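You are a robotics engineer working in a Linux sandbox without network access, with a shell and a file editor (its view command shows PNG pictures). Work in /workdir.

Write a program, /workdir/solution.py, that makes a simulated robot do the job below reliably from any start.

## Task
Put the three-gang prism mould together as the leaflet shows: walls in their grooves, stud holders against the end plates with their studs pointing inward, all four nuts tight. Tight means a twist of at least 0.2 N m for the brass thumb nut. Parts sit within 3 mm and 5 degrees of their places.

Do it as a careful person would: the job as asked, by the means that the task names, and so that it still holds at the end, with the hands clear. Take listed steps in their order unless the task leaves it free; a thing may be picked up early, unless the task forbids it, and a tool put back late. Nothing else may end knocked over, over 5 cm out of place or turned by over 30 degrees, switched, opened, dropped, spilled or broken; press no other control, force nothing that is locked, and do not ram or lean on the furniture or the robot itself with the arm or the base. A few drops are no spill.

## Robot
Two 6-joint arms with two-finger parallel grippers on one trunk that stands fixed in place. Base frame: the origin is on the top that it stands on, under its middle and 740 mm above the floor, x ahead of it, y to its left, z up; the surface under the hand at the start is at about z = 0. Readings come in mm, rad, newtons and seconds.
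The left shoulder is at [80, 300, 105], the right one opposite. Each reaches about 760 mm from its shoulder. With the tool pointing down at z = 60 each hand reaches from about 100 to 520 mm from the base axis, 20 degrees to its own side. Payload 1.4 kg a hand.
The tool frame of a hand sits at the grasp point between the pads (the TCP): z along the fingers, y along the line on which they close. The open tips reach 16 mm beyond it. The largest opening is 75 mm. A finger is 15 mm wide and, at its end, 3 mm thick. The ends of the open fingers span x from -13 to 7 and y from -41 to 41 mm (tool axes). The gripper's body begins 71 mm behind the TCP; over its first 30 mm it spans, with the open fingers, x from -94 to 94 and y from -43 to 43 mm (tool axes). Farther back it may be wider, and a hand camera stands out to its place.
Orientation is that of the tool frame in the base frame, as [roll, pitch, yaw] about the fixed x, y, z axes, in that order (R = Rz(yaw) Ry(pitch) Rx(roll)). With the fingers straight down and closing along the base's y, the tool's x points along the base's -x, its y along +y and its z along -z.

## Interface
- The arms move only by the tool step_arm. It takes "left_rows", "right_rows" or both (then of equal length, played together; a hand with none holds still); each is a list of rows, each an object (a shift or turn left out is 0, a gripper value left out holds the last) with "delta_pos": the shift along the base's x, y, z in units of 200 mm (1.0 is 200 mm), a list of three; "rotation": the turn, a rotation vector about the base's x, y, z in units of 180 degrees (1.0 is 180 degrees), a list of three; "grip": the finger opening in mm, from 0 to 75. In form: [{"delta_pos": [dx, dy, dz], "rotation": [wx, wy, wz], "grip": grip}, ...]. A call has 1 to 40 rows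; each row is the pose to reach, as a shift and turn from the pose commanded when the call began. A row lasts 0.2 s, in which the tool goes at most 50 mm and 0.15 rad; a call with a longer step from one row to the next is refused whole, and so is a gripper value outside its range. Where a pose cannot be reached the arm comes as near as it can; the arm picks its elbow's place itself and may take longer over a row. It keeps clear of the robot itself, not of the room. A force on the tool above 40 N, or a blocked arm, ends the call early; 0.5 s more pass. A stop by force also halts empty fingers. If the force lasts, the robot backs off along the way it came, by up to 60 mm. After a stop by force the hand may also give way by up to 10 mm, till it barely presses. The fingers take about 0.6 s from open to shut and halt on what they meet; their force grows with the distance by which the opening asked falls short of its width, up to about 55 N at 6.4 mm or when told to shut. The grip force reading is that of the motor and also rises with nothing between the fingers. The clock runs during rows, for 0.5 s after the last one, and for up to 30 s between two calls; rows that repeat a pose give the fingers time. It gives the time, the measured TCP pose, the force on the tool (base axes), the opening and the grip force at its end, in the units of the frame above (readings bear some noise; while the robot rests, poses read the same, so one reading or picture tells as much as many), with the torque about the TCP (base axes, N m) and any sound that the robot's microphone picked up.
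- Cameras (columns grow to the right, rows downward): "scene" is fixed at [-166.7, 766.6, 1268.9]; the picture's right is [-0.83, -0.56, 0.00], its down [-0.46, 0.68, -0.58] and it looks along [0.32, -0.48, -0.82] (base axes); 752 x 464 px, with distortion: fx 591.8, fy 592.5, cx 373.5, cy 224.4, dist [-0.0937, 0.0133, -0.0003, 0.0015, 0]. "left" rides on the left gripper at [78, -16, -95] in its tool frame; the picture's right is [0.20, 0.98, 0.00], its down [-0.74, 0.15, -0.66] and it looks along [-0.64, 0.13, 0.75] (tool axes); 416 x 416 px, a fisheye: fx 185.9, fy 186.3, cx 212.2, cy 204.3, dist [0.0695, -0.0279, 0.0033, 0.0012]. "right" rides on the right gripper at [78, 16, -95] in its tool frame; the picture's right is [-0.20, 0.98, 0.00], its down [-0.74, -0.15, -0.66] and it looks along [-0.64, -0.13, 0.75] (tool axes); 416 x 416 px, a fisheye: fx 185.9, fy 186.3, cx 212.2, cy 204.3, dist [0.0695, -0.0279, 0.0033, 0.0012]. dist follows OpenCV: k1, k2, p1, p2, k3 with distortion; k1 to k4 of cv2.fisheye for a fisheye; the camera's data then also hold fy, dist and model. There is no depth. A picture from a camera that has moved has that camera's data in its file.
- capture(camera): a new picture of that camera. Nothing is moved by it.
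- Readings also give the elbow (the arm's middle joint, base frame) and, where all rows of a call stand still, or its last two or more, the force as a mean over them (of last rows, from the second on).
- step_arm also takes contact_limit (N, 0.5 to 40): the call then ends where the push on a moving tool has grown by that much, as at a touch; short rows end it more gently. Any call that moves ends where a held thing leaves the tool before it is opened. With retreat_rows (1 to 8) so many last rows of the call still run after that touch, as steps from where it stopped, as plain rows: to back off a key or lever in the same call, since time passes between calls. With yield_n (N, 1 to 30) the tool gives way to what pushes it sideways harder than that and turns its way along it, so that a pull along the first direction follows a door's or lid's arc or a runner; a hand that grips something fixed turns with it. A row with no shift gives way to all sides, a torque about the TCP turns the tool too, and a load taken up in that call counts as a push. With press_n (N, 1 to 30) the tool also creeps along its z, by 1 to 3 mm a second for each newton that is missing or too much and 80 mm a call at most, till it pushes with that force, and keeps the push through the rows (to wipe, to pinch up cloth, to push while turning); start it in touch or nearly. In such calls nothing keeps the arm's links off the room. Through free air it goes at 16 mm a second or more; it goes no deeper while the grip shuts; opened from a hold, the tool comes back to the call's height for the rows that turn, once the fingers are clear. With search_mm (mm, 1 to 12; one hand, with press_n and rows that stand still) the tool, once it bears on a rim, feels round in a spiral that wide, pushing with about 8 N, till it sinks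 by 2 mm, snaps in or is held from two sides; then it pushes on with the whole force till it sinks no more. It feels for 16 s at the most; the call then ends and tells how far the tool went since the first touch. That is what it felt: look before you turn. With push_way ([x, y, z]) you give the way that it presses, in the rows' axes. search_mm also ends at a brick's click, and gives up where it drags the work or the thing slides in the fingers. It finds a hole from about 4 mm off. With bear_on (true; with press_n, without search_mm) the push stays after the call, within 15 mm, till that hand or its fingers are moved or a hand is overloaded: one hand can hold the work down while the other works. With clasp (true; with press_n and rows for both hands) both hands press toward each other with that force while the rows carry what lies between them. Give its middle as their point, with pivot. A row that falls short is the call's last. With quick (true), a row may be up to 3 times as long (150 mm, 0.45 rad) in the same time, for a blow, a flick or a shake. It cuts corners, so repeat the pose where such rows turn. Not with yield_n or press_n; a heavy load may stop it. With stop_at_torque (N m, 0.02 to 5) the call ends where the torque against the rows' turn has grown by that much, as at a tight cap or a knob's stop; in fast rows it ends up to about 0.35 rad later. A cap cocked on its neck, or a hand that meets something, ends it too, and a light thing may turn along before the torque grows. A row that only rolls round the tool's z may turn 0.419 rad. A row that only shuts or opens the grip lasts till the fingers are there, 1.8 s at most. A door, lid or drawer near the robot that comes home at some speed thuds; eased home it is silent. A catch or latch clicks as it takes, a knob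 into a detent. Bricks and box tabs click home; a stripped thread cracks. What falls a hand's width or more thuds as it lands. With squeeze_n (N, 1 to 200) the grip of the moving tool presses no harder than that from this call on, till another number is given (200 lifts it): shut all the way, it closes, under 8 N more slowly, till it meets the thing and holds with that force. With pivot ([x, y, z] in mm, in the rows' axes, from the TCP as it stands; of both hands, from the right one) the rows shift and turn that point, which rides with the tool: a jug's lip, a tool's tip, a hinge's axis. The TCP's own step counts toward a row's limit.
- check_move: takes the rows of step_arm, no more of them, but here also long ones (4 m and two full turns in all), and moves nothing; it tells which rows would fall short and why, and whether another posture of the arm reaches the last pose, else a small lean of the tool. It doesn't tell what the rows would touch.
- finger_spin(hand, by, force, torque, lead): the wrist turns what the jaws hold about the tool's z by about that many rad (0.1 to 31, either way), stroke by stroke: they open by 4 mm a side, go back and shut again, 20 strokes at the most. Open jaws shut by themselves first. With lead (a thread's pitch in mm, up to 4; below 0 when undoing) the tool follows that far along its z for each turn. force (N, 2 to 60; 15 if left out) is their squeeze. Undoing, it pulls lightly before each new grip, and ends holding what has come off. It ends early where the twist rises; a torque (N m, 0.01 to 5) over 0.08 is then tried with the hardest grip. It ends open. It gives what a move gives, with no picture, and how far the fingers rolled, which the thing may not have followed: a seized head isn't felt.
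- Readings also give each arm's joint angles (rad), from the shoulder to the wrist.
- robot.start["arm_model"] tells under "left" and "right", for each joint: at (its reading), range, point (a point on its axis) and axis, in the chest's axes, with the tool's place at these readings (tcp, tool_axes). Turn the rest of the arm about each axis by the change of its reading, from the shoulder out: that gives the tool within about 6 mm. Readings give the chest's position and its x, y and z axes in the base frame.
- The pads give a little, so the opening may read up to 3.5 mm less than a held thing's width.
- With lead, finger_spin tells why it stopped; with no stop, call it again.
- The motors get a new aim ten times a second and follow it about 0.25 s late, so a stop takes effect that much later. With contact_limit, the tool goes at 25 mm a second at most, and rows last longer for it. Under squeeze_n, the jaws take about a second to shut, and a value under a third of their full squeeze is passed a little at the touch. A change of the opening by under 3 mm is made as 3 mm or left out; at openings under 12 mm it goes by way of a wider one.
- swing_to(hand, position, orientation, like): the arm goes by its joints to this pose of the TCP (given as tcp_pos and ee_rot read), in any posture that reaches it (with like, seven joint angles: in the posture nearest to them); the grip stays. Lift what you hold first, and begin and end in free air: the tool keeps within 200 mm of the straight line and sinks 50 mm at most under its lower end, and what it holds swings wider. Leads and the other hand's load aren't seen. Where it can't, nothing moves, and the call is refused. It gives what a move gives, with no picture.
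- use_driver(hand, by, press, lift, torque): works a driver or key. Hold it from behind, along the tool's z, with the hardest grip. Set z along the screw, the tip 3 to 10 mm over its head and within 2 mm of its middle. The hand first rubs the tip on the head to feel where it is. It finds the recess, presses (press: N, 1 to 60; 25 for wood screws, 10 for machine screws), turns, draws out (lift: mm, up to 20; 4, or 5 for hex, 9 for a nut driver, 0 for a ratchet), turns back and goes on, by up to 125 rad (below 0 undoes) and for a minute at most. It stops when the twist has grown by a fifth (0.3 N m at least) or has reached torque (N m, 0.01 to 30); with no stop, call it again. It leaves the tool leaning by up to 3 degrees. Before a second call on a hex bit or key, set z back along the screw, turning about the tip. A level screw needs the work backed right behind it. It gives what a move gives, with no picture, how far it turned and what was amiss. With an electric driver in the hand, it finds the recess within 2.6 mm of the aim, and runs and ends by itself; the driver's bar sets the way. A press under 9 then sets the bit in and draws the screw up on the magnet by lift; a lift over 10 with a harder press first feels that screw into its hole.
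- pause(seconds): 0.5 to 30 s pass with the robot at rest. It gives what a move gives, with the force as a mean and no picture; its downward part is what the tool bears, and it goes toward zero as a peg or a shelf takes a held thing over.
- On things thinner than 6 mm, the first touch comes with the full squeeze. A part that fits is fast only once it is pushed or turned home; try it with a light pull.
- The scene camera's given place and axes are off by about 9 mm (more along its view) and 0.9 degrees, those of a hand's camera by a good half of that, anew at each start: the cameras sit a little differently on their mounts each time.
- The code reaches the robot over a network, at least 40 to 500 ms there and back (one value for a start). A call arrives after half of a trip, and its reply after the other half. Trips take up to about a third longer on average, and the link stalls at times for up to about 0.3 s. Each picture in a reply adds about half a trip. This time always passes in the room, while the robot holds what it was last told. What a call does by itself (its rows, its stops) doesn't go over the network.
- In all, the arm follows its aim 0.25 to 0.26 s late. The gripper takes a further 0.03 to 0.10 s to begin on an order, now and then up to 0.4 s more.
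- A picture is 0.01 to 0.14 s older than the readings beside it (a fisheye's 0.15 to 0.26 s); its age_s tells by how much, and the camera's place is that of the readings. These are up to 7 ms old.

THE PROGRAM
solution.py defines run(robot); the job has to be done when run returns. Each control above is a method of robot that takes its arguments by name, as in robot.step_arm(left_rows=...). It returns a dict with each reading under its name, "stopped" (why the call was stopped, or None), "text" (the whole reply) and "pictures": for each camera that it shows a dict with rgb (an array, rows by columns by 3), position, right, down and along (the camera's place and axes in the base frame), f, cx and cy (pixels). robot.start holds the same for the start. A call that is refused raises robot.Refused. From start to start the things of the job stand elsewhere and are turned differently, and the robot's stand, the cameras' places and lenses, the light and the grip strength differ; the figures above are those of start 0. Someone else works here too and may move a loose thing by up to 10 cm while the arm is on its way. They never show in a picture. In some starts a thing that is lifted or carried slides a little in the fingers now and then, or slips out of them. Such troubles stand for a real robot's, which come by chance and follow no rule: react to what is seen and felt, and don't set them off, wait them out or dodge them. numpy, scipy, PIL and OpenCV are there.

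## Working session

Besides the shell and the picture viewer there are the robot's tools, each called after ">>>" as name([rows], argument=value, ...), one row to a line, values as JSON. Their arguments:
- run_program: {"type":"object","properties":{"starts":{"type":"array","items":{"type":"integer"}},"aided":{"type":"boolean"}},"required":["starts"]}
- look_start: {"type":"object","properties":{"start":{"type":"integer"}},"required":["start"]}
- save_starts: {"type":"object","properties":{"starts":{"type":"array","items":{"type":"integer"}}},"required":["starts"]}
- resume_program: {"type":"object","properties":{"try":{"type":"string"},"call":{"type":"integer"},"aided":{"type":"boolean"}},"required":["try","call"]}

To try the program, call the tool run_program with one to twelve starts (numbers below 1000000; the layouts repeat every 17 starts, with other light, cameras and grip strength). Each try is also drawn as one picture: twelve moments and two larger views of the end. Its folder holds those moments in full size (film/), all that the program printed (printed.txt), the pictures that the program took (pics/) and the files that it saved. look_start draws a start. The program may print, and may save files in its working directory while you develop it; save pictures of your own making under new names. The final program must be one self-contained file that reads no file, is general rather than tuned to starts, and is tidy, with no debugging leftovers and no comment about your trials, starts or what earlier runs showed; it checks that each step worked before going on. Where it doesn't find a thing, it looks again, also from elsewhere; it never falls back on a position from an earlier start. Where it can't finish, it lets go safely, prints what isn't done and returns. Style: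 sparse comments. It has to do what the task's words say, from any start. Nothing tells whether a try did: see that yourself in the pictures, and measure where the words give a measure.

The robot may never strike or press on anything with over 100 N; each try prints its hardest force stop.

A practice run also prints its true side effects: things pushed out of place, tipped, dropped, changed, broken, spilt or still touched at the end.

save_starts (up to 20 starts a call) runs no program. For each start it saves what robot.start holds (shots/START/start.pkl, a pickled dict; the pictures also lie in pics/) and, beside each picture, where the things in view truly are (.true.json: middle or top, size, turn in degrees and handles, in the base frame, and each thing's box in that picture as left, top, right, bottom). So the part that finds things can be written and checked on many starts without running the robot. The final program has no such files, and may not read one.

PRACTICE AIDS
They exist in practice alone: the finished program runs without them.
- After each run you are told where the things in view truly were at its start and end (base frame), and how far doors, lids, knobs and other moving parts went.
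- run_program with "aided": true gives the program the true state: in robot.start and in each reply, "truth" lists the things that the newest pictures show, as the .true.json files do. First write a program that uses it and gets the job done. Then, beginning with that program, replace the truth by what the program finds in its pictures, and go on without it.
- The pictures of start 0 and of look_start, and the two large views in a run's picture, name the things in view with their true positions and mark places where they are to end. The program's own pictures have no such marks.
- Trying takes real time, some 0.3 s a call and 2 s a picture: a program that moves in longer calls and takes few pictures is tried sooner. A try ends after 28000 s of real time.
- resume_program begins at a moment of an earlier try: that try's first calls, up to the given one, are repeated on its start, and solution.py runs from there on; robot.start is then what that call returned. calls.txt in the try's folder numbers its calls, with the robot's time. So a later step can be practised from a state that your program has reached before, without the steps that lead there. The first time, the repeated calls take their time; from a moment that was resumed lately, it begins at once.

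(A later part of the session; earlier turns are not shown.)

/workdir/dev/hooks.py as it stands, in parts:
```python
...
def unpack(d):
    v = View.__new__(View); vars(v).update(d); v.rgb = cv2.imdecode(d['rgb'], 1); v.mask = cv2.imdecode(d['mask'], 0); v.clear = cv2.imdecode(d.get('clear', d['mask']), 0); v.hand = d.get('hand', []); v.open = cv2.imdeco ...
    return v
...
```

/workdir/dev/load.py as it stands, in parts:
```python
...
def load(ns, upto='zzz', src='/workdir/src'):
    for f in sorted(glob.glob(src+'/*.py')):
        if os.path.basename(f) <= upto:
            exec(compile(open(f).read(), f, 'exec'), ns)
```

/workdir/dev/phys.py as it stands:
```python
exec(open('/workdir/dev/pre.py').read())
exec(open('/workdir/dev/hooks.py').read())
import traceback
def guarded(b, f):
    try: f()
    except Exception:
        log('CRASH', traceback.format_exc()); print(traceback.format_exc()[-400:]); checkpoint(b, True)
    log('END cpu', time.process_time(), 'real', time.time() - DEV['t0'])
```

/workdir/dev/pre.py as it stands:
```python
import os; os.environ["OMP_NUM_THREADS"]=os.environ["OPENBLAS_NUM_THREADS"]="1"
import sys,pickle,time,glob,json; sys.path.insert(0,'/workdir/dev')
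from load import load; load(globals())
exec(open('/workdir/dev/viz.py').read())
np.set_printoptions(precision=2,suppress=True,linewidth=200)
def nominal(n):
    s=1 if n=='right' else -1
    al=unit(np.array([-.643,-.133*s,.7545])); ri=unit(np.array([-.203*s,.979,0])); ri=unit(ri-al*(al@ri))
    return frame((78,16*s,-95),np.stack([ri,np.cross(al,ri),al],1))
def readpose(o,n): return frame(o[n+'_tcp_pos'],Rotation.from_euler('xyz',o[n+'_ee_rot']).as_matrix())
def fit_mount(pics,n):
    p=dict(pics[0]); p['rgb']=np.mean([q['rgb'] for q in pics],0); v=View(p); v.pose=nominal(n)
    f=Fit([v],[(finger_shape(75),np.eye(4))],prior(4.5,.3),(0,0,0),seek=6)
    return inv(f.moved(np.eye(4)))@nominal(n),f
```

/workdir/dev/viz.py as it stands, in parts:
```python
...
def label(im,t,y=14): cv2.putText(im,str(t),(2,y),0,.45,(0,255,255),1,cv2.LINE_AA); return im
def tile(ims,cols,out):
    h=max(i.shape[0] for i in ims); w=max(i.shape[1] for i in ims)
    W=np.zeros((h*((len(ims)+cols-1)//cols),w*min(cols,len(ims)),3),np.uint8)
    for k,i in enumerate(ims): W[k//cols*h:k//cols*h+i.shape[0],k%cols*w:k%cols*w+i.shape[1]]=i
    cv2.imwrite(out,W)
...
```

>>> run_program(starts=[41,42,43,44,45,46,47,48,49])

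```text
start 41: the program ran to its end; ended at 2895 s after 1558 calls; force stops 0; side effects: none; picture: runs/033_start41/film.png
truly, at the start (base frame, mm): studded base plate middle [387.0, -43.0, 34.0], turned -96.0 degrees; grooved end plate middle [421.0, 497.0, 20.0], turned 110.0 degrees; grooved end plate middle [269.0, 420.0, 20.0], turned 87.0 degrees; mould wall middle [247.0, 289.0, 20.0], turned -95.0 degrees; mould wall middle [331.0, 253.0, 20.0], turned -91.0 degrees; mould wall middle [374.0, 249.0, 20.0], turned -86.0 degrees; mould wall middle [466.0, 271.0, 20.0], turned 101.0 degrees; brass stud holder middle [197.0, -184.0, 20.0], turned 104.0 degrees; brass stud holder middle [252.0, -339.0, 28.0], turned -87.0 degrees; brass stud holder middle [255.0, -399.0, 28.0], turned -87.0 degrees; brass stud holder middle [320.0, -261.0, 28.0], turned 93.0 degrees; brass stud holder middle [323.0, -321.0, 28.0], turned 93.0 degrees; brass stud holder middle [326.0, -381.0, 28.0], turned 93.0 degrees; blue clamp bar middle [434.0, -468.0, 5.0], turned -28.0 degrees; blue clamp bar middle [247.0, -518.0, 5.0], turned -65.0 degrees; brass thumb nut middle [142.0, 173.0, 8.0], turned 120.0 degrees
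truly, at the end (base frame, mm): studded base plate middle [387.0, -43.0, 34.0], turned -96.0 degrees; grooved end plate middle [378.0, -138.0, 30.0], turned -96.0 degrees; grooved end plate middle [397.0, 52.0, 30.0], turned 84.0 degrees; mould wall middle [363.0, -41.0, 30.0], turned 84.0 degrees; mould wall middle [462.0, -50.0, 30.0], turned -96.0 degrees; mould wall middle [313.0, -35.0, 30.0], turned -96.0 degrees; mould wall middle [412.0, -45.0, 30.0], turned -96.0 degrees; brass stud holder middle [345.0, 38.0, 30.0], turned -96.0 degrees; brass stud holder middle [395.0, 31.0, 30.0], turned -96.0 degrees; brass stud holder middle [445.0, 28.0, 30.0], turned -96.0 degrees; brass stud holder middle [429.0, -123.0, 30.0], turned 85.0 degrees; brass stud holder middle [380.0, -119.0, 30.0], turned 84.0 degrees; brass stud holder middle [329.0, -114.0, 30.0], turned 84.0 degrees; blue clamp bar middle [377.0, -138.0, 55.0], turned 84.0 degrees; blue clamp bar middle [397.0, 51.0, 55.0], turned -95.0 degrees; brass thumb nut middle [427.0, -143.0, 68.0], turned 118.0 degrees
The mould is put together and its four nuts are tight.

start 42: the program ran to its end; ended at 4167 s after 1874 calls; force stops 1, the hardest at 40 N; side effects: none; picture: runs/033_start42/film.png
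truly, at the start (base frame, mm): studded base plate middle [383.0, 91.0, 34.0], turned -93.0 degrees; grooved end plate middle [322.0, 568.0, 20.0], turned -109.0 degrees; grooved end plate middle [258.0, 482.0, 20.0], turned 71.0 degrees; mould wall middle [225.0, 271.0, 20.0], turned -106.0 degrees; mould wall middle [308.0, 332.0, 20.0], turned -91.0 degrees; mould wall middle [372.0, 332.0, 20.0], turned -75.0 degrees; mould wall middle [488.0, 482.0, 20.0], turned -48.0 degrees; brass stud holder middle [236.0, -183.0, 28.0], turned -83.0 degrees; brass stud holder middle [243.0, -243.0, 28.0], turned -83.0 degrees; brass stud holder middle [250.0, -302.0, 28.0], turned -83.0 degrees; brass stud holder middle [306.0, -160.0, 28.0], turned 97.0 degrees; brass stud holder middle [313.0, -219.0, 28.0], turned 97.0 degrees; brass stud holder middle [320.0, -279.0, 28.0], turned 97.0 degrees; blue clamp bar middle [326.0, -476.0, 5.0], turned 85.0 degrees; blue clamp bar middle [390.0, -381.0, 5.0], turned -89.0 degrees; brass thumb nut middle [163.0, 158.0, 8.0], turned 21.0 degrees
truly, at the end (base frame, mm): studded base plate middle [275.0, 427.0, 34.0], turned 19.0 degrees; grooved end plate middle [365.0, 459.0, 30.0], turned 19.0 degrees; grooved end plate middle [185.0, 397.0, 30.0], turned -161.0 degrees; mould wall middle [283.0, 404.0, 30.0], turned -161.0 degrees; mould wall middle [250.0, 499.0, 30.0], turned 19.0 degrees; mould wall middle [267.0, 451.0, 30.0], turned -161.0 degrees; mould wall middle [299.0, 356.0, 30.0], turned -161.0 degrees; brass stud holder middle [364.0, 405.0, 30.0], turned -161.0 degrees; brass stud holder middle [346.0, 452.0, 30.0], turned -162.0 degrees; brass stud holder middle [330.0, 499.0, 30.0], turned -161.0 degrees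; blue clamp bar middle [185.0, 397.0, 55.0], turned -162.0 degrees; blue clamp bar middle [365.0, 459.0, 55.0], turned 19.0 degrees; brass thumb nut middle [201.0, 349.0, 68.0], turned -168.0 degrees; brass thumb nut middle [381.0, 411.0, 68.0], turned 82.0 degrees; brass thumb nut middle [349.0, 505.0, 74.0], turned -98.0 degrees; slotted parts board middle [278.0, -231.0, 9.0], turned -83.0 degrees
The mould is not finished: there is no thumb nut in sight that can be brought to its place.
Not in place and tight: 1 x thumb nut

start 43: the program ran to its end; ended at 891 s after 411 calls; force stops 0; side effects: none; picture: runs/033_start43/film.png
truly, at the start (base frame, mm): studded base plate middle [328.0, -38.0, 34.0], turned -79.0 degrees; grooved end plate middle [164.0, 449.0, 20.0], turned -107.0 degrees; grooved end plate middle [356.0, 400.0, 20.0], turned 87.0 degrees; mould wall middle [146.0, 207.0, 20.0], turned -96.0 degrees; mould wall middle [229.0, 221.0, 20.0], turned -88.0 degrees; mould wall middle [338.0, 258.0, 20.0], turned -58.0 degrees; mould wall middle [445.0, 238.0, 20.0], turned -93.0 degrees; brass stud holder middle [246.0, -250.0, 28.0], turned -84.0 degrees; brass stud holder middle [252.0, -310.0, 28.0], turned -84.0 degrees; brass stud holder middle [258.0, -370.0, 28.0], turned -84.0 degrees; brass stud holder middle [316.0, -228.0, 28.0], turned 96.0 degrees; brass stud holder middle [322.0, -288.0, 28.0], turned 96.0 degrees; brass stud holder middle [328.0, -348.0, 28.0], turned 96.0 degrees; blue clamp bar middle [465.0, -439.0, 5.0], turned 112.0 degrees; blue clamp bar middle [264.0, -490.0, 5.0], turned 106.0 degrees; brass thumb nut middle [38.0, 138.0, 8.0], turned -66.0 degrees
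truly, at the end (base frame, mm): studded base plate middle [328.0, -38.0, 34.0], turned -79.0 degrees; grooved end plate middle [345.0, -132.0, 30.0], turned -79.0 degrees; grooved end plate middle [310.0, 56.0, 30.0], turned 101.0 degrees; mould wall middle [206.0, 86.0, 20.0], turned 20.0 degrees; mould wall middle [303.0, -42.0, 30.0], turned 100.0 degrees; mould wall middle [402.0, -25.0, 30.0], turned -79.0 degrees; mould wall middle [353.0, -34.0, 30.0], turned -79.0 degrees; brass stud holder middle [246.0, -250.0, 28.0], turned -84.0 degrees; brass stud holder middle [252.0, -310.0, 28.0], turned -84.0 degrees; brass stud holder middle [258.0, -370.0, 28.0], turned -84.0 degrees; brass stud holder middle [316.0, -228.0, 28.0], turned 96.0 degrees; brass stud holder middle [322.0, -288.0, 28.0], turned 96.0 degrees; brass stud holder middle [328.0, -348.0, 28.0], turned 96.0 degrees; blue clamp bar middle [465.0, -439.0, 5.0], turned 112.0 degrees; blue clamp bar middle [264.0, -490.0, 5.0], turned 106.0 degrees; brass thumb nut middle [38.0, 138.0, 8.0], turned -66.0 degrees
The mould is not finished: there is no free way for the left hand.
Not in place: 1 x wall
Not in place: 6 x stud holder
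Not in place: 2 x clamp bar
Not in place and tight: 4 x thumb nut

start 44: the program ran to its end; ended at 1820 s after 1012 calls; force stops 0; side effects: none; picture: runs/033_start44/film.png
truly, at the start (base frame, mm): studded base plate middle [354.0, -44.0, 34.0], turned -82.0 degrees; grooved end plate middle [215.0, 496.0, 20.0], turned -50.0 degrees; grooved end plate middle [357.0, 394.0, 20.0], turned 84.0 degrees; mould wall middle [261.0, 224.0, 20.0], turned -100.0 degrees; mould wall middle [304.0, 206.0, 20.0], turned -90.0 degrees; mould wall middle [335.0, 260.0, 20.0], turned -88.0 degrees; mould wall middle [454.0, 291.0, 20.0], turned -141.0 degrees; brass stud holder middle [267.0, -243.0, 28.0], turned -91.0 degrees; brass stud holder middle [266.0, -303.0, 28.0], turned -91.0 degrees; brass stud holder middle [266.0, -363.0, 28.0], turned -91.0 degrees; brass stud holder middle [339.0, -229.0, 28.0], turned 89.0 degrees; brass stud holder middle [339.0, -289.0, 28.0], turned 89.0 degrees; brass stud holder middle [477.0, -378.0, 20.0], turned -44.0 degrees; blue clamp bar middle [177.0, -440.0, 5.0], turned -89.0 degrees; blue clamp bar middle [367.0, -514.0, 5.0], turned 39.0 degrees; brass thumb nut middle [128.0, 48.0, 8.0], turned 168.0 degrees
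truly, at the end (base frame, mm): studded base plate middle [354.0, -43.0, 34.0], turned -82.0 degrees; grooved end plate middle [368.0, -138.0, 30.0], turned -82.0 degrees; grooved end plate middle [340.0, 51.0, 30.0], turned 98.0 degrees; mould wall middle [279.0, -54.0, 30.0], turned -82.0 degrees; mould wall middle [379.0, -39.0, 30.0], turned -82.0 degrees; mould wall middle [329.0, -47.0, 30.0], turned -82.0 degrees; mould wall middle [428.0, -32.0, 30.0], turned 98.0 degrees; brass stud holder middle [294.0, 26.0, 30.0], turned -82.0 degrees; brass stud holder middle [365.0, -119.0, 30.0], turned 98.0 degrees; brass stud holder middle [414.0, -110.0, 30.0], turned 99.0 degrees; brass stud holder middle [315.0, -127.0, 30.0], turned 98.0 degrees; blue clamp bar middle [341.0, 51.0, 55.0], turned -81.0 degrees; blue clamp bar middle [367.0, -138.0, 55.0], turned 99.0 degrees; brass thumb nut middle [389.0, 58.0, 68.0], turned -83.0 degrees; brass thumb nut middle [290.0, 43.0, 68.0], turned -4.0 degrees; brass thumb nut middle [417.0, -130.0, 68.0], turned -69.0 degrees
The mould is put together and its four nuts are tight.

start 45: the program ran to its end; ended at 2163 s after 1113 calls; force stops 0; side effects: none; picture: runs/033_start45/film.png
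truly, at the start (base frame, mm): studded base plate middle [399.0, -50.0, 34.0], turned -93.0 degrees; grooved end plate middle [155.0, 475.0, 20.0], turned 120.0 degrees; grooved end plate middle [344.0, 411.0, 20.0], turned 72.0 degrees; mould wall middle [247.0, 160.0, 20.0], turned -89.0 degrees; mould wall middle [304.0, 224.0, 20.0], turned -95.0 degrees; mould wall middle [356.0, 232.0, 20.0], turned 84.0 degrees; mould wall middle [405.0, 225.0, 20.0], turned -86.0 degrees; brass stud holder middle [269.0, -234.0, 28.0], turned -93.0 degrees; brass stud holder middle [266.0, -294.0, 28.0], turned -93.0 degrees; brass stud holder middle [263.0, -353.0, 28.0], turned -93.0 degrees; brass stud holder middle [342.0, -222.0, 28.0], turned 87.0 degrees; brass stud holder middle [339.0, -282.0, 28.0], turned 87.0 degrees; brass stud holder middle [336.0, -342.0, 28.0], turned 87.0 degrees; blue clamp bar middle [198.0, -532.0, 5.0], turned 170.0 degrees; blue clamp bar middle [468.0, -459.0, 5.0], turned 124.0 degrees; brass thumb nut middle [95.0, -10.0, 8.0], turned -70.0 degrees
truly, at the end (base frame, mm): studded base plate middle [400.0, -49.0, 34.0], turned -93.0 degrees; grooved end plate middle [405.0, 45.0, 30.0], turned 87.0 degrees; grooved end plate middle [394.0, -144.0, 30.0], turned -93.0 degrees; mould wall middle [475.0, -53.0, 30.0], turned -93.0 degrees; mould wall middle [425.0, -50.0, 30.0], turned -93.0 degrees; mould wall middle [375.0, -48.0, 30.0], turned 87.0 degrees; mould wall middle [325.0, -46.0, 30.0], turned -93.0 degrees; brass stud holder middle [353.0, 13.0, 20.0], turned -93.0 degrees; brass stud holder middle [453.0, 23.0, 30.0], turned -93.0 degrees; brass stud holder middle [404.0, 26.0, 30.0], turned -93.0 degrees; brass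 stud holder middle [345.0, -123.0, 30.0], turned 87.0 degrees; brass stud holder middle [447.0, -109.0, 20.0], turned 87.0 degrees; brass stud holder middle [396.0, -125.0, 30.0], turned 87.0 degrees; blue clamp bar middle [405.0, 45.0, 55.0], turned -93.0 degrees; blue clamp bar middle [394.0, -145.0, 55.0], turned 87.0 degrees; brass thumb nut middle [455.0, 43.0, 68.0], turned 16.0 degrees
The mould is put together and its four nuts are tight.

start 46: the program ran to its end; ended at 3234 s after 1915 calls; force stops 0; side effects: none; picture: runs/033_start46/film.png
truly, at the start (base frame, mm): studded base plate middle [399.0, -29.0, 34.0], turned -90.0 degrees; grooved end plate middle [263.0, 463.0, 20.0], turned 73.0 degrees; grooved end plate middle [248.0, 401.0, 20.0], turned 91.0 degrees; mould wall middle [221.0, 121.0, 20.0], turned -102.0 degrees; mould wall middle [297.0, 205.0, 20.0], turned -74.0 degrees; mould wall middle [376.0, 207.0, 20.0], turned -81.0 degrees; mould wall middle [491.0, 263.0, 20.0], turned 97.0 degrees; brass stud holder middle [306.0, -194.0, 24.0], turned -5.0 degrees; brass stud holder middle [304.0, -307.0, 28.0], turned -96.0 degrees; brass stud holder middle [297.0, -366.0, 28.0], turned -96.0 degrees; brass stud holder middle [423.0, -205.0, 20.0], turned 149.0 degrees; brass stud holder middle [377.0, -300.0, 28.0], turned 84.0 degrees; brass stud holder middle [415.0, -363.0, 24.0], turned 87.0 degrees; blue clamp bar middle [258.0, -534.0, 5.0], turned -125.0 degrees; blue clamp bar middle [224.0, -288.0, 5.0], turned -176.0 degrees; brass thumb nut middle [77.0, 23.0, 8.0], turned 45.0 degrees
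truly, at the end (base frame, mm): studded base plate middle [399.0, -29.0, 34.0], turned -90.0 degrees; grooved end plate middle [399.0, -125.0, 30.0], turned -91.0 degrees; grooved end plate middle [400.0, 66.0, 30.0], turned 90.0 degrees; mould wall middle [475.0, -29.0, 30.0], turned -90.0 degrees; mould wall middle [425.0, -29.0, 30.0], turned -90.0 degrees; mould wall middle [374.0, -29.0, 30.0], turned -90.0 degrees; mould wall middle [325.0, -29.0, 30.0], turned 90.0 degrees; brass stud holder middle [350.0, -105.0, 30.0], turned 89.0 degrees; brass stud holder middle [400.0, 47.0, 30.0], turned -90.0 degrees; brass stud holder middle [350.0, 47.0, 30.0], turned -90.0 degrees; brass stud holder middle [450.0, -88.0, 20.0], turned 90.0 degrees; brass stud holder middle [450.0, 29.0, 20.0], turned -90.0 degrees; brass stud holder middle [399.0, -106.0, 30.0], turned 89.0 degrees; blue clamp bar middle [418.0, 116.0, 5.0], turned 90.0 degrees; blue clamp bar middle [247.0, -451.0, 5.0], turned -131.0 degrees; brass thumb nut middle [109.0, -65.0, 8.0], turned 40.0 degrees
The mould is not finished: the clamp bar does not go in.
Not in place: 1 x clamp bar
Not in place and tight: 4 x thumb nut

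start 47: the program ran to its end; ended at 1877 s after 1081 calls; force stops 0; side effects: none; picture: runs/033_start47/film.png
truly, at the start (base frame, mm): studded base plate middle [349.0, -23.0, 34.0], turned -88.0 degrees; grooved end plate middle [318.0, 466.0, 20.0], turned -67.0 degrees; grooved end plate middle [388.0, 395.0, 20.0], turned 95.0 degrees; mould wall middle [243.0, 212.0, 20.0], turned -95.0 degrees; mould wall middle [387.0, 245.0, 20.0], turned -88.0 degrees; mould wall middle [326.0, 250.0, 20.0], turned -102.0 degrees; mould wall middle [506.0, 307.0, 20.0], turned 21.0 degrees; brass stud holder middle [276.0, -214.0, 28.0], turned -118.0 degrees; brass stud holder middle [248.0, -268.0, 28.0], turned -118.0 degrees; brass stud holder middle [220.0, -321.0, 28.0], turned -118.0 degrees; brass stud holder middle [347.0, -235.0, 28.0], turned 62.0 degrees; brass stud holder middle [319.0, -288.0, 28.0], turned 62.0 degrees; brass stud holder middle [291.0, -341.0, 28.0], turned 62.0 degrees; blue clamp bar middle [300.0, -429.0, 5.0], turned 88.0 degrees; blue clamp bar middle [284.0, -551.0, 5.0], turned 127.0 degrees; brass thumb nut middle [88.0, 117.0, 8.0], turned 102.0 degrees
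truly, at the end (base frame, mm): studded base plate middle [349.0, -23.0, 34.0], turned -88.0 degrees; grooved end plate middle [352.0, -119.0, 30.0], turned -88.0 degrees; grooved end plate middle [346.0, 73.0, 30.0], turned 92.0 degrees; mould wall middle [374.0, -22.0, 30.0], turned -88.0 degrees; mould wall middle [274.0, -25.0, 30.0], turned -88.0 degrees; mould wall middle [324.0, -24.0, 30.0], turned 92.0 degrees; mould wall middle [424.0, -19.0, 30.0], turned -88.0 degrees; brass stud holder middle [397.0, 53.0, 30.0], turned -89.0 degrees; brass stud holder middle [347.0, 53.0, 30.0], turned -88.0 degrees; brass stud holder middle [298.0, 52.0, 30.0], turned -88.0 degrees; brass stud holder middle [301.0, -102.0, 30.0], turned 92.0 degrees; brass stud holder middle [352.0, -99.0, 30.0], turned 92.0 degrees; brass stud holder middle [402.0, -96.0, 30.0], turned 93.0 degrees; blue clamp bar middle [347.0, 72.0, 55.0], turned 93.0 degrees; blue clamp bar middle [353.0, -118.0, 55.0], turned -89.0 degrees; brass thumb nut middle [402.0, -116.0, 68.0], turned 90.0 degrees
The mould is put together and its four nuts are tight.

start 48: the program ran to its end; ended at 2751 s after 1353 calls; force stops 0; side effects: none; picture: runs/033_start48/film.png
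truly, at the start (base frame, mm): studded base plate middle [341.0, -90.0, 34.0], turned -90.0 degrees; grooved end plate middle [272.0, 408.0, 20.0], turned 121.0 degrees; grooved end plate middle [281.0, 316.0, 20.0], turned 96.0 degrees; mould wall middle [115.0, 62.0, 20.0], turned -115.0 degrees; mould wall middle [265.0, 193.0, 20.0], turned -81.0 degrees; mould wall middle [323.0, 154.0, 20.0], turned -98.0 degrees; mould wall middle [508.0, 280.0, 20.0], turned -139.0 degrees; brass stud holder middle [252.0, -286.0, 28.0], turned -91.0 degrees; brass stud holder middle [252.0, -346.0, 28.0], turned -91.0 degrees; brass stud holder middle [167.0, -400.0, 20.0], turned 130.0 degrees; brass stud holder middle [324.0, -272.0, 28.0], turned 89.0 degrees; brass stud holder middle [435.0, -285.0, 20.0], turned -64.0 degrees; brass stud holder middle [444.0, -437.0, 20.0], turned -179.0 degrees; blue clamp bar middle [438.0, -524.0, 5.0], turned -86.0 degrees; blue clamp bar middle [346.0, -625.0, 5.0], turned -124.0 degrees; brass thumb nut middle [192.0, 53.0, 8.0], turned -91.0 degrees
truly, at the end (base frame, mm): studded base plate middle [341.0, -90.0, 34.0], turned -90.0 degrees; grooved end plate middle [341.0, 6.0, 30.0], turned 90.0 degrees; grooved end plate middle [341.0, -185.0, 30.0], turned -90.0 degrees; mould wall middle [266.0, -89.0, 30.0], turned 90.0 degrees; mould wall middle [366.0, -89.0, 30.0], turned -90.0 degrees; mould wall middle [416.0, -88.0, 30.0], turned -90.0 degrees; mould wall middle [316.0, -89.0, 30.0], turned 90.0 degrees; brass stud holder middle [292.0, -166.0, 30.0], turned 90.0 degrees; brass stud holder middle [391.0, -165.0, 30.0], turned 91.0 degrees; brass stud holder middle [341.0, -166.0, 30.0], turned 90.0 degrees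; blue clamp bar middle [341.0, -185.0, 55.0], turned -90.0 degrees; blue clamp bar middle [341.0, 5.0, 55.0], turned -89.0 degrees; brass thumb nut middle [391.0, -184.0, 68.0], turned -42.0 degrees; brass thumb nut middle [290.0, 5.0, 68.0], turned 32.0 degrees; brass thumb nut middle [291.0, -185.0, 68.0], turned 2.0 degrees; brass thumb nut middle [390.0, 6.0, 68.0], turned -152.0 degrees
The mould is put together and its four nuts are tight.

start 49: the program ran to its end; ended at 1539 s after 723 calls; force stops 0; side effects: none; picture: runs/033_start49/film.png
truly, at the start (base frame, mm): studded base plate middle [356.0, -41.0, 34.0], turned -96.0 degrees; grooved end plate middle [350.0, 480.0, 20.0], turned 41.0 degrees; grooved end plate middle [231.0, 362.0, 20.0], turned 90.0 degrees; mould wall middle [268.0, 217.0, 20.0], turned -90.0 degrees; mould wall middle [309.0, 229.0, 20.0], turned -92.0 degrees; mould wall middle [374.0, 214.0, 20.0], turned -93.0 degrees; mould wall middle [548.0, 254.0, 20.0], turned -170.0 degrees; brass stud holder middle [289.0, -234.0, 28.0], turned -86.0 degrees; brass stud holder middle [293.0, -294.0, 28.0], turned -86.0 degrees; brass stud holder middle [297.0, -354.0, 28.0], turned -86.0 degrees; brass stud holder middle [360.0, -215.0, 28.0], turned 94.0 degrees; brass stud holder middle [364.0, -275.0, 28.0], turned 94.0 degrees; brass stud holder middle [368.0, -334.0, 28.0], turned 94.0 degrees; blue clamp bar middle [231.0, -478.0, 5.0], turned -78.0 degrees; blue clamp bar middle [525.0, -510.0, 5.0], turned 152.0 degrees; brass thumb nut middle [100.0, 42.0, 8.0], turned -123.0 degrees
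truly, at the end (base frame, mm): studded base plate middle [356.0, -41.0, 34.0], turned -96.0 degrees; grooved end plate middle [366.0, 54.0, 30.0], turned 84.0 degrees; grooved end plate middle [347.0, -136.0, 30.0], turned -96.0 degrees; mould wall middle [382.0, -43.0, 30.0], turned -96.0 degrees; mould wall middle [332.0, -38.0, 30.0], turned -96.0 degrees; mould wall middle [282.0, -33.0, 30.0], turned 84.0 degrees; mould wall middle [432.0, -47.0, 30.0], turned 84.0 degrees; brass stud holder middle [350.0, -117.0, 30.0], turned 84.0 degrees; brass stud holder middle [399.0, -121.0, 30.0], turned 85.0 degrees; brass stud holder middle [299.0, -113.0, 30.0], turned 84.0 degrees; blue clamp bar middle [364.0, 53.0, 55.0], turned -96.0 degrees; blue clamp bar middle [540.0, -519.0, 5.0], turned 154.0 degrees; brass thumb nut middle [152.0, -41.0, 8.0], turned -6.0 degrees; brass thumb nut middle [182.0, -187.0, 8.0], turned -7.0 degrees; slotted parts board middle [329.0, -285.0, 9.0], turned -86.0 degrees
The mould is not finished: there is no clamp bar in sight that can be brought to its place.
Not in place: 1 x clamp bar
Not in place and tight: 4 x thumb nut
```

```bash
cd /workdir; sort -k3 -n tmp/load.txt | tail -2; for s in 41 42 43 44 45 46 47 48 49; do echo == $s; grep -E "TROUBLE|PINCH|STOPPED|LOST|MOVED|CRASH|cpu" runs/033_start$s/log.txt | grep -v "PINCH 21\|torque grew" | cut -c1-130 | head -40; done
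```

```text
09:07:38 5.38 2422 1562
09:08:08 6.60 2425 1559
== 41
[262 543s] TROUBLE the wall does not go in
[362 750s] TROUBLE the wall does not go in
[453 928s] TROUBLE the wall does not go in
[548 1083s] TROUBLE the wall cannot be set in as it is held
[976 1802s] TROUBLE the clamp bar does not go in
[1558 2895s] END cpu 156.39 real 5515.58
== 42
[384 749s] STOPPED stopped in row 6 (right hand): the held thing left the tool; the commanded pose is now the measured one
[385 750s] TROUBLE stopped in row 6 (right hand): the held thing left the tool; the commanded pose is now the measured one
[385 750s] LOST holder [ 306.38 -165.11   34.49]
[1054 1912s] MOULD MOVED [12.51 -2.48  7.29 -0.01 -0.01 -0.  ]
[1057 1920s] MOULD MOVED [-11.62   3.58   0.57  -0.01   0.01  -0.  ]
[1058 1922s] TROUBLE a thumb nut does not catch its thread
[1093 1972s] STOPPED stopped in row 2 (left hand): the force on the tool passed its limit at 40 N (the readings are from after the
[1094 1973s] TROUBLE stopped in row 2 (left hand): the force on the tool passed its limit at 40 N (the readings are from after the
[1108 2001s] LOST nut [342.12 511.02   0.  ]
[1324 2613s] TROUBLE the right arm refused a move (it found no way there; nothing moved)
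[1460 3008s] LOST nut [308.85 558.66   6.43]
[1465 3019s] LOST nut [198.99 291.54   6.89]
[1470 3029s] LOST nut [203.27 546.22   0.  ]
[1637 3500s] LOST nut [160.24 496.51   5.49]
[1873 4167s] END cpu 594.19 real 5665.26
== 43
[222 533s] STOPPED stopped in row 4 (left hand): the held thing left the tool; the commanded pose is now the measured one
[223 534s] TROUBLE stopped in row 4 (left hand): the held thing left the tool; the commanded pose is now the measured one
[223 534s] LOST wall [227.8  219.03  99.8 ]
[306 689s] TROUBLE the wall cannot be set in as it is held
[358 791s] TROUBLE there is no free way for the left hand
[359 795s] TROUBLE there is no free way for the left hand
[360 796s] TROUBLE there is no free way for the left hand
[361 798s] TROUBLE there is no free way for the left hand
[362 800s] TROUBLE there is no free way for the left hand
[363 802s] TROUBLE there is no free way for the left hand
[364 804s] TROUBLE there is no free way for the left hand
[365 806s] TROUBLE there is no free way for the left hand
[366 808s] TROUBLE there is no free way for the left hand
[367 810s] TROUBLE there is no free way for the left hand
[368 811s] TROUBLE there is no free way for the left hand
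[369 813s] TROUBLE there is no free way for the left hand
[370 815s] TROUBLE there is no free way for the left hand
[371 817s] TROUBLE there is no free way for the left hand
[372 819s] TROUBLE there is no free way for the left hand
[411 891s] END cpu 114.52 real 1321.72
== 44
[564 960s] LOST bar [ 378.68 -515.66    0.  ]
[1012 1820s] END cpu 122.17 real 3415.27
== 45
[311 625s] STOPPED stopped in row 9 (right hand): the held thing left the tool; the commanded pose is now the measured one
[312 626s] TROUBLE stopped in row 9 (right hand): the held thing left the tool; the commanded pose is now the measured one
[312 626s] LOST holder [415.79 -86.15 104.63]
[733 1391s] STOPPED stopped in row 7 (left hand): the held thing left the tool; the commanded pose is now the measured one
[734 1392s] TROUBLE stopped in row 7 (left hand): the held thing left the tool; the commanded pose is now the measured one
[734 1392s] LOST nut [109.87 -14.05  25.52]
[956 1851s] LOST nut [ 257.63 -149.07    0.  ]
[1113 2163s] END cpu 116.10 real 3920.93
== 46
[277 559s] TROUBLE the wall does not go in
[372 746s] TROUBLE the wall does not go in
[463 914s] TROUBLE the wall does not go in
[468 926s] LOST bar [ 277.89 -533.85    0.  ]
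[468 926s] TROUBLE the place for the wall is not free
[759 1392s] TROUBLE there is no room to turn a stud holder over its bay
[918 1639s] MOULD MOVED [14.99 12.27 10.24 -0.   -0.02 -0.02]
[920 1642s] MOULD MOVED [11.84  8.78  3.52  0.01  0.    0.04]
[923 1651s] MOULD MOVED [ 15.21 -17.62   2.44  -0.     0.05  -0.02]
[990 1759s] TROUBLE the clamp bar does not go in
[1040 1835s] MOULD MOVED [ 7.5  -8.79 -1.74 -0.    0.   -0.  ]
[1065 1877s] TROUBLE the clamp bar does not go in
[1128 1979s] TROUBLE the clamp bar does not go in
[1203 2097s] TROUBLE the clamp bar does not go in
[1269 2203s] TROUBLE the clamp bar does not go in
[1339 2314s] TROUBLE the clamp bar does not go in
[1411 2428s] TROUBLE the clamp bar does not go in
[1513 2593s] TROUBLE the clamp bar does not go in
[1516 2599s] STOPPED stopped in row 6 (right hand): the held thing left the tool; the commanded pose is now the measured one
[1517 2600s] TROUBLE stopped in row 6 (right hand): the held thing left the tool; the commanded pose is now the measured one
[1517 2600s] LOST bar [ 260.32 -121.23   25.75]
[1602 2745s] TROUBLE the clamp bar does not go in
[1676 2862s] TROUBLE the clamp bar does not go in
[1749 2976s] TROUBLE the clamp bar does not go in
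[1828 3097s] TROUBLE the clamp bar does not go in
[1903 3214s] TROUBLE the clamp bar does not go in
[1915 3234s] END cpu 213.08 real 5383.19
== 47
[706 1202s] LOST nut [212.82  61.53   0.  ]
[1081 1876s] END cpu 118.67 real 3576.63
== 48
[304 617s] STOPPED stopped in row 4 (right hand): the held thing left the tool; the commanded pose is now the measured one
[305 618s] TROUBLE stopped in row 4 (right hand): the held thing left the tool; the commanded pose is now the measured one
[305 618s] LOST holder [ 428.13 -281.41   76.02]
[397 776s] LOST holder [ 161.39 -409.47    0.  ]
[397 776s] TROUBLE the fingers missed the stud holder
[457 875s] STOPPED stopped in row 8 (right hand): the held thing left the tool; the commanded pose is now the measured one
[458 876s] TROUBLE stopped in row 8 (right hand): the held thing left the tool; the commanded pose is now the measured one
[458 876s] LOST holder [ 366.78 -195.84   93.14]
[535 1004s] STOPPED stopped in row 9 (right hand): the held thing left the tool; the commanded pose is now the measured one
[536 1005s] TROUBLE stopped in row 9 (right hand): the held thing left the tool; the commanded pose is now the measured one
[536 1005s] LOST holder [ 369.55 -392.21   41.58]
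[660 1271s] LOST holder [ 162.91 -433.35    5.28]
[660 1271s] TROUBLE the fingers missed the stud holder
[711 1407s] TROUBLE the left arm refused a move (it found no way there; nothing moved)
[1352 2750s] END cpu 201.06 real 4350.24
== 49
[138 335s] TROUBLE the left arm refused a move (it found no way there; nothing moved)
[140 340s] TROUBLE the left arm refused a move (it found no way there; nothing moved)
[144 358s] STOPPED stopped in row 3 (left hand): the held thing left the tool; the commanded pose is now the measured one
[145 359s] TROUBLE stopped in row 3 (left hand): the held thing left the tool; the commanded pose is now the measured one
[145 359s] LOST end [315.92 451.6   67.5 ]
[622 1245s] STOPPED stopped in row 5 (right hand): the held thing left the tool; the commanded pose is now the measured one
[623 1246s] TROUBLE stopped in row 5 (right hand): the held thing left the tool; the commanded pose is now the measured one
[623 1246s] LOST bar [ 530.22 -529.64   98.55]
[721 1538s] END cpu 122.35 real 2000.12
```

```bash
cd /workdir; ls runs/033_start45 runs/033_start45/film; grep -E "PLAN holder|TROUBLE|RESULT holder|PINCH|STAND|DIP|INSPECT holder" runs/033_start45/log.txt | cut -c1-150
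```

```text
runs/033_start45:
calls.txt
ckpt
dbg
film
film.png
log.txt
pics
printed.txt
solution.py

runs/033_start45/film:
00_0s.png
01_56s.png
02_113s.png
03_191s.png
04_328s.png
05_520s.png
06_720s.png
07_940s.png
08_1163s.png
09_1431s.png
10_1762s.png
11_2163s.png
[296 600s] PLAN holder 5.46 right [ 282.99 -228.56    8.  ] [-0.41  0.   -0.91] [467.5  14.6  10. ] True [ inf  inf  inf 5.46 5.48 5.55]
[312 626s] TROUBLE stopped in row 9 (right hand): the held thing left the tool; the commanded pose is now the measured one
[315 630s] PLAN holder 8.73 right [ 277.7  -288.38    8.  ] [-0.41  0.   -0.91] [467.5  14.6  10. ] True [ inf 8.87  inf 8.73 8.73  inf]
[336 662s] DIP 55.00 [ 0.27  0.02 31.14 -0.26 -0.12  0.21] [-4.3 -4.9 -3.4]
[339 671s] RESULT holder 0 0 [ 5.79 -2.35  0.83] [-1.78 -0.68  0.02]
[342 674s] STAND [1.24 0.39 3.14] [ 0.76 -0.34 -0.06] -1.24
[351 692s] PINCH 21.40
[354 695s] INSPECT holder [ 0.15  0.   -0.01] [0.06 0.3  0.01] 1.00 53.14
[354 695s] PLAN holder 3.46 right [ 271.7  -349.01    8.  ] [-0.21  0.   -0.98] [417.58  17.41  10.  ] True [ inf  inf  inf 3.46 4.28]
[377 732s] DIP 55.00 [ 1.21  0.86 29.38  0.   -0.14  0.27] [3.7 3.9 1.7]
[380 741s] RESULT holder 0 0 [ 1.97 -0.37  1.48] [-0.94 -0.62 -0.28]
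[380 741s] STAND [ 1.97 -0.37  1.48] [-0.94 -0.62 -0.28] -1.97
[388 758s] PINCH 21.40
[391 761s] INSPECT holder [-0.21  0.27 -0.11] [ 0.12  0.3  -0.09] 0.97 59.59
[391 761s] PLAN holder 3.21 right [412.2  -59.21  10.  ] [-0.21  0.   -0.98] [367.66  20.22  10.  ] True [ inf  inf  inf 3.21]
[412 792s] DIP 55.00 [ 1.31  0.49 29.61 -0.16 -0.05  0.36] [-2.2 -3.7 -2.9]
[415 802s] RESULT holder 0 0 [ 3.93 -0.69  0.9 ] [-0.7  -0.5  -0.31]
[418 805s] STAND [ 0.25 -1.07  2.97] [-1.02  0.19  0.38] -0.25
[427 822s] PINCH 21.40
[430 825s] INSPECT holder [0.29 0.15 0.44] [0.06 0.07 0.01] 0.93 58.55
[430 825s] PLAN holder 1.78 right [ 345.74 -292.35    8.  ] [ 0.1   0.   -0.99] [ 459.57 -126.18   10.  ] True [1.78 1.78 1.79]
[452 861s] DIP 55.00 [-2.06 -0.18 26.23  0.23  0.37 -0.14] [ 4.5  2.2 -0.5]
[455 870s] RESULT holder 0 0 [-3.35 -0.02  2.2 ] [-1.11  0.16 -0.72]
[458 873s] STAND [0.05 4.68 1.33] [1.06 0.08 0.1 ] 0.05
[467 890s] PINCH 21.40
[470 893s] INSPECT holder [-0.18  0.08  0.22] [-0.02 -0.06  0.02] 0.90 61.95
[470 893s] PLAN holder 1.47 right [ 344.59 -354.32    8.  ] [ 0.1   0.   -0.99] [ 409.65 -123.37   10.  ] True [1.47 1.47]
[496 932s] DIP 55.00 [-1.82 -0.17 26.32  0.48  0.34  0.1 ] [ 1.7  1.6 -0.6]
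[499 941s] RESULT holder 0 0 [-1.66  0.15  2.03] [-0.15 -0.06 -0.35]
[499 941s] STAND [-1.66  0.15  2.03] [-0.15 -0.06 -0.35] -1.66
[506 956s] PINCH 21.40
[509 960s] INSPECT holder [-0.39  0.04  0.1 ] [-0.04  0.03  0.17] 0.85 61.95
[509 960s] PLAN holder 1.34 right [ 350.13 -233.57    8.  ] [ 0.  0. -1.] [ 359.73 -120.56   10.  ] True [1.34]
[531 993s] DIP -55.00 [ 0.35  0.98 28.41  0.    0.17 -0.06] [-2.2 -1.6 -1. ]
[534 1002s] RESULT holder 0 0 [2.69 0.43 4.26] [-1.37 -0.06  0.93]
[538 1014s] RESULT holder 0 1 [0.32 0.31 4.88] [ 0.35 -0.52 -0.15]
[538 1014s] STAND [0.32 0.31 4.88] [ 0.35 -0.52 -0.15] 0.32
[547 1032s] PINCH 21.40
[550 1035s] INSPECT holder [-0.7  -0.01 -0.11] [-0.03  0.02  0.22] 0.89 55.95
[734 1392s] TROUBLE stopped in row 7 (left hand): the held thing left the tool; the commanded pose is now the measured one
```

View /workdir/runs/033_start45/film.png

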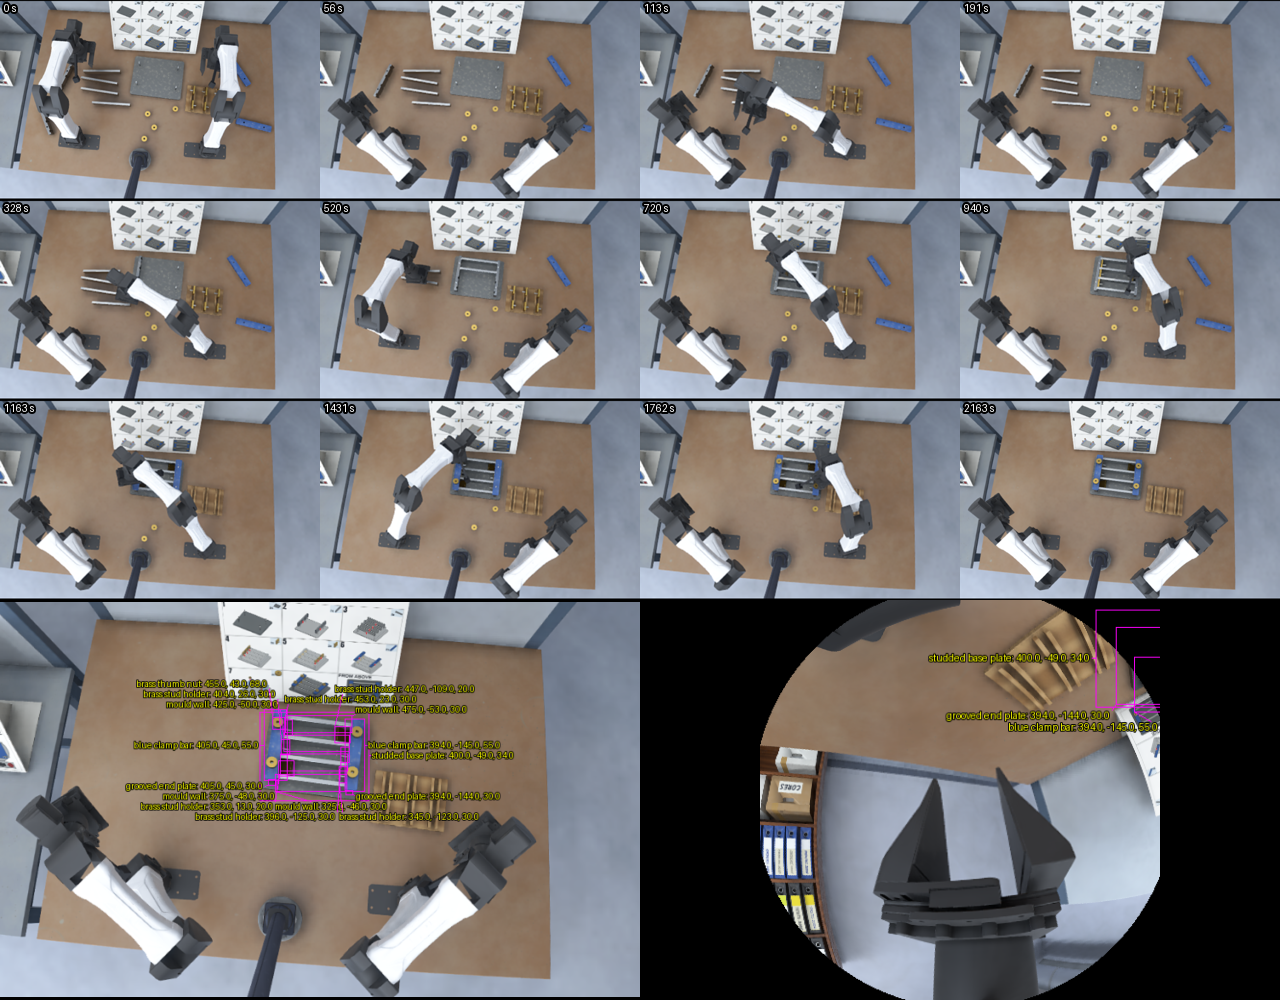

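```bash
cd /workdir; grep -E "PLAN|TROUBLE|RESULT|INSPECT" runs/033_start45/log.txt | sed -n '/PLAN bar/,$p' | cut -c1-150 | head -24; ls runs/033_start45/dbg | grep -E "^0(5[5-9]|6[0-6]).*(mould|inspect).*jpg" | tr '\n' ' '
```

```text
[550 1035s] PLAN bar 5.15 right [ 197.83 -532.67    0.  ] [ 0.31  0.   -0.95] [418.95  41.87  50.  ] True [5.15 5.23]
[574 1079s] RESULT bar 0 0 [-0.11  1.31  1.62] [ 0.2  -1.37  0.33]
[577 1083s] INSPECT bar [-0.7  -0.11  1.28] [-0.04  0.23  0.18] 0.92 105.54
[577 1083s] PLAN bar 2.91 right [ 472.86 -464.39    0.  ] [ 0.1   0.   -0.99] [ 408.27 -147.83   50.  ] True [2.91]
[603 1127s] RESULT bar 0 0 [-0.08  0.22  1.66] [ 0.27 -0.26  0.24]
[606 1131s] INSPECT bar [-0.06 -2.    1.33] [-0.1   0.14  0.44] 0.99 102.69
[606 1131s] PLAN nut 3.55 right [229.19 -15.74   0.  ] [ 0.31  0.   -0.95] [369.03  44.68  60.  ] True [3.58 3.56 3.55 3.58]
[630 1171s] RESULT nut 0 [-1.07 -0.43  8.99] [ 1.91 -6.34  0.27]
[724 1376s] PLAN nut 4.97 left [109.73  -8.63   0.  ] [ 0.41  0.   -0.91] [468.88  39.06  60.  ] True [4.97 5.02 4.97]
[734 1392s] TROUBLE stopped in row 7 (left hand): the held thing left the tool; the commanded pose is now the measured one
[737 1397s] PLAN nut 5.99 left [113.02  -8.91   0.  ] [ 0.41  0.   -0.91] [468.88  39.06  60.  ] True [5.99 6.65 6.5 ]
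[757 1432s] RESULT nut 0 [0.58 0.66 6.21] [-0.21  0.26 -0.79]
[865 1658s] PLAN nut 1.93 right [166.92 -51.05   0.  ] [ 0.  0. -1.] [ 358.35 -145.02   60.  ] True [1.93 1.93]
[886 1699s] RESULT nut 0 [-0.08 -0.45  6.83] [-0.13  0.13  0.36]
[952 1844s] PLAN nut 2.78 right [ 257.63 -149.07    0.  ] [ 0.21  0.   -0.98] [ 458.19 -150.64   60.  ] True [2.78]
[958 1854s] PLAN nut 2.78 right [230.94 -71.15   0.  ] [ 0.21  0.   -0.98] [ 458.19 -150.64   60.  ] True [2.78]
[978 1886s] RESULT nut 0 [-0.08 -0.31  7.9 ] [-0.29 -5.68 -0.08]
[990 1914s] RESULT nut 1 [-0.43 -0.28  7.24] [-0.34 -0.38  0.22]
0550_inspect.jpg 0550_mould.jpg 0565_mould.jpg 0567_mould.jpg 0569_mould.jpg 0571_mould.jpg 0574_mould.jpg 0577_inspect.jpg 0577_mould.jpg 0594_mould.jpg 0596_mould.jpg 0598_mould.jpg 0600_mould.jpg 0603_mould.jpg 0606_inspect.jpg 0606_mould.jpg 0623_mould.jpg 0625_mould.jpg 0627_mould.jpg 0630_mould.jpg 0639_mould.jpg 0642_mould.jpg 0660_mould.jpg 
```

```bash
cd /workdir; cat > dev/raw.py <<'EOF'
# raw.py run cols scale y0,y1,x0,x1 name...   pictures without marks
exec(open('/workdir/dev/phys.py').read())
run,cols,sc=sys.argv[1],int(sys.argv[2]),float(sys.argv[3]); y0,y1,x0,x1=map(int,sys.argv[4].split(',')); ims=[]
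for p in sys.argv[5:]:
    for f in sorted(glob.glob(f'/workdir/runs/{run}/dbg/{p}*.pkl'))[:1 if p.isdigit() else 99]:
        v=unpack(pickle.load(open(f,'rb'))['view']); ims.append(label(up(v.rgb[y0:y1,x0:x1],sc,0.7),os.path.basename(f)[:-4]))
tile(ims,cols,'/workdir/tmp/a.png'); print(len(ims))
EOF
python3 dev/raw.py 033_start45 4 1.6 20,260,70,370 0470 0550 0565 0571 0574 0577 0594 0600 0603 0606 0623 0630
```

```text
12
```

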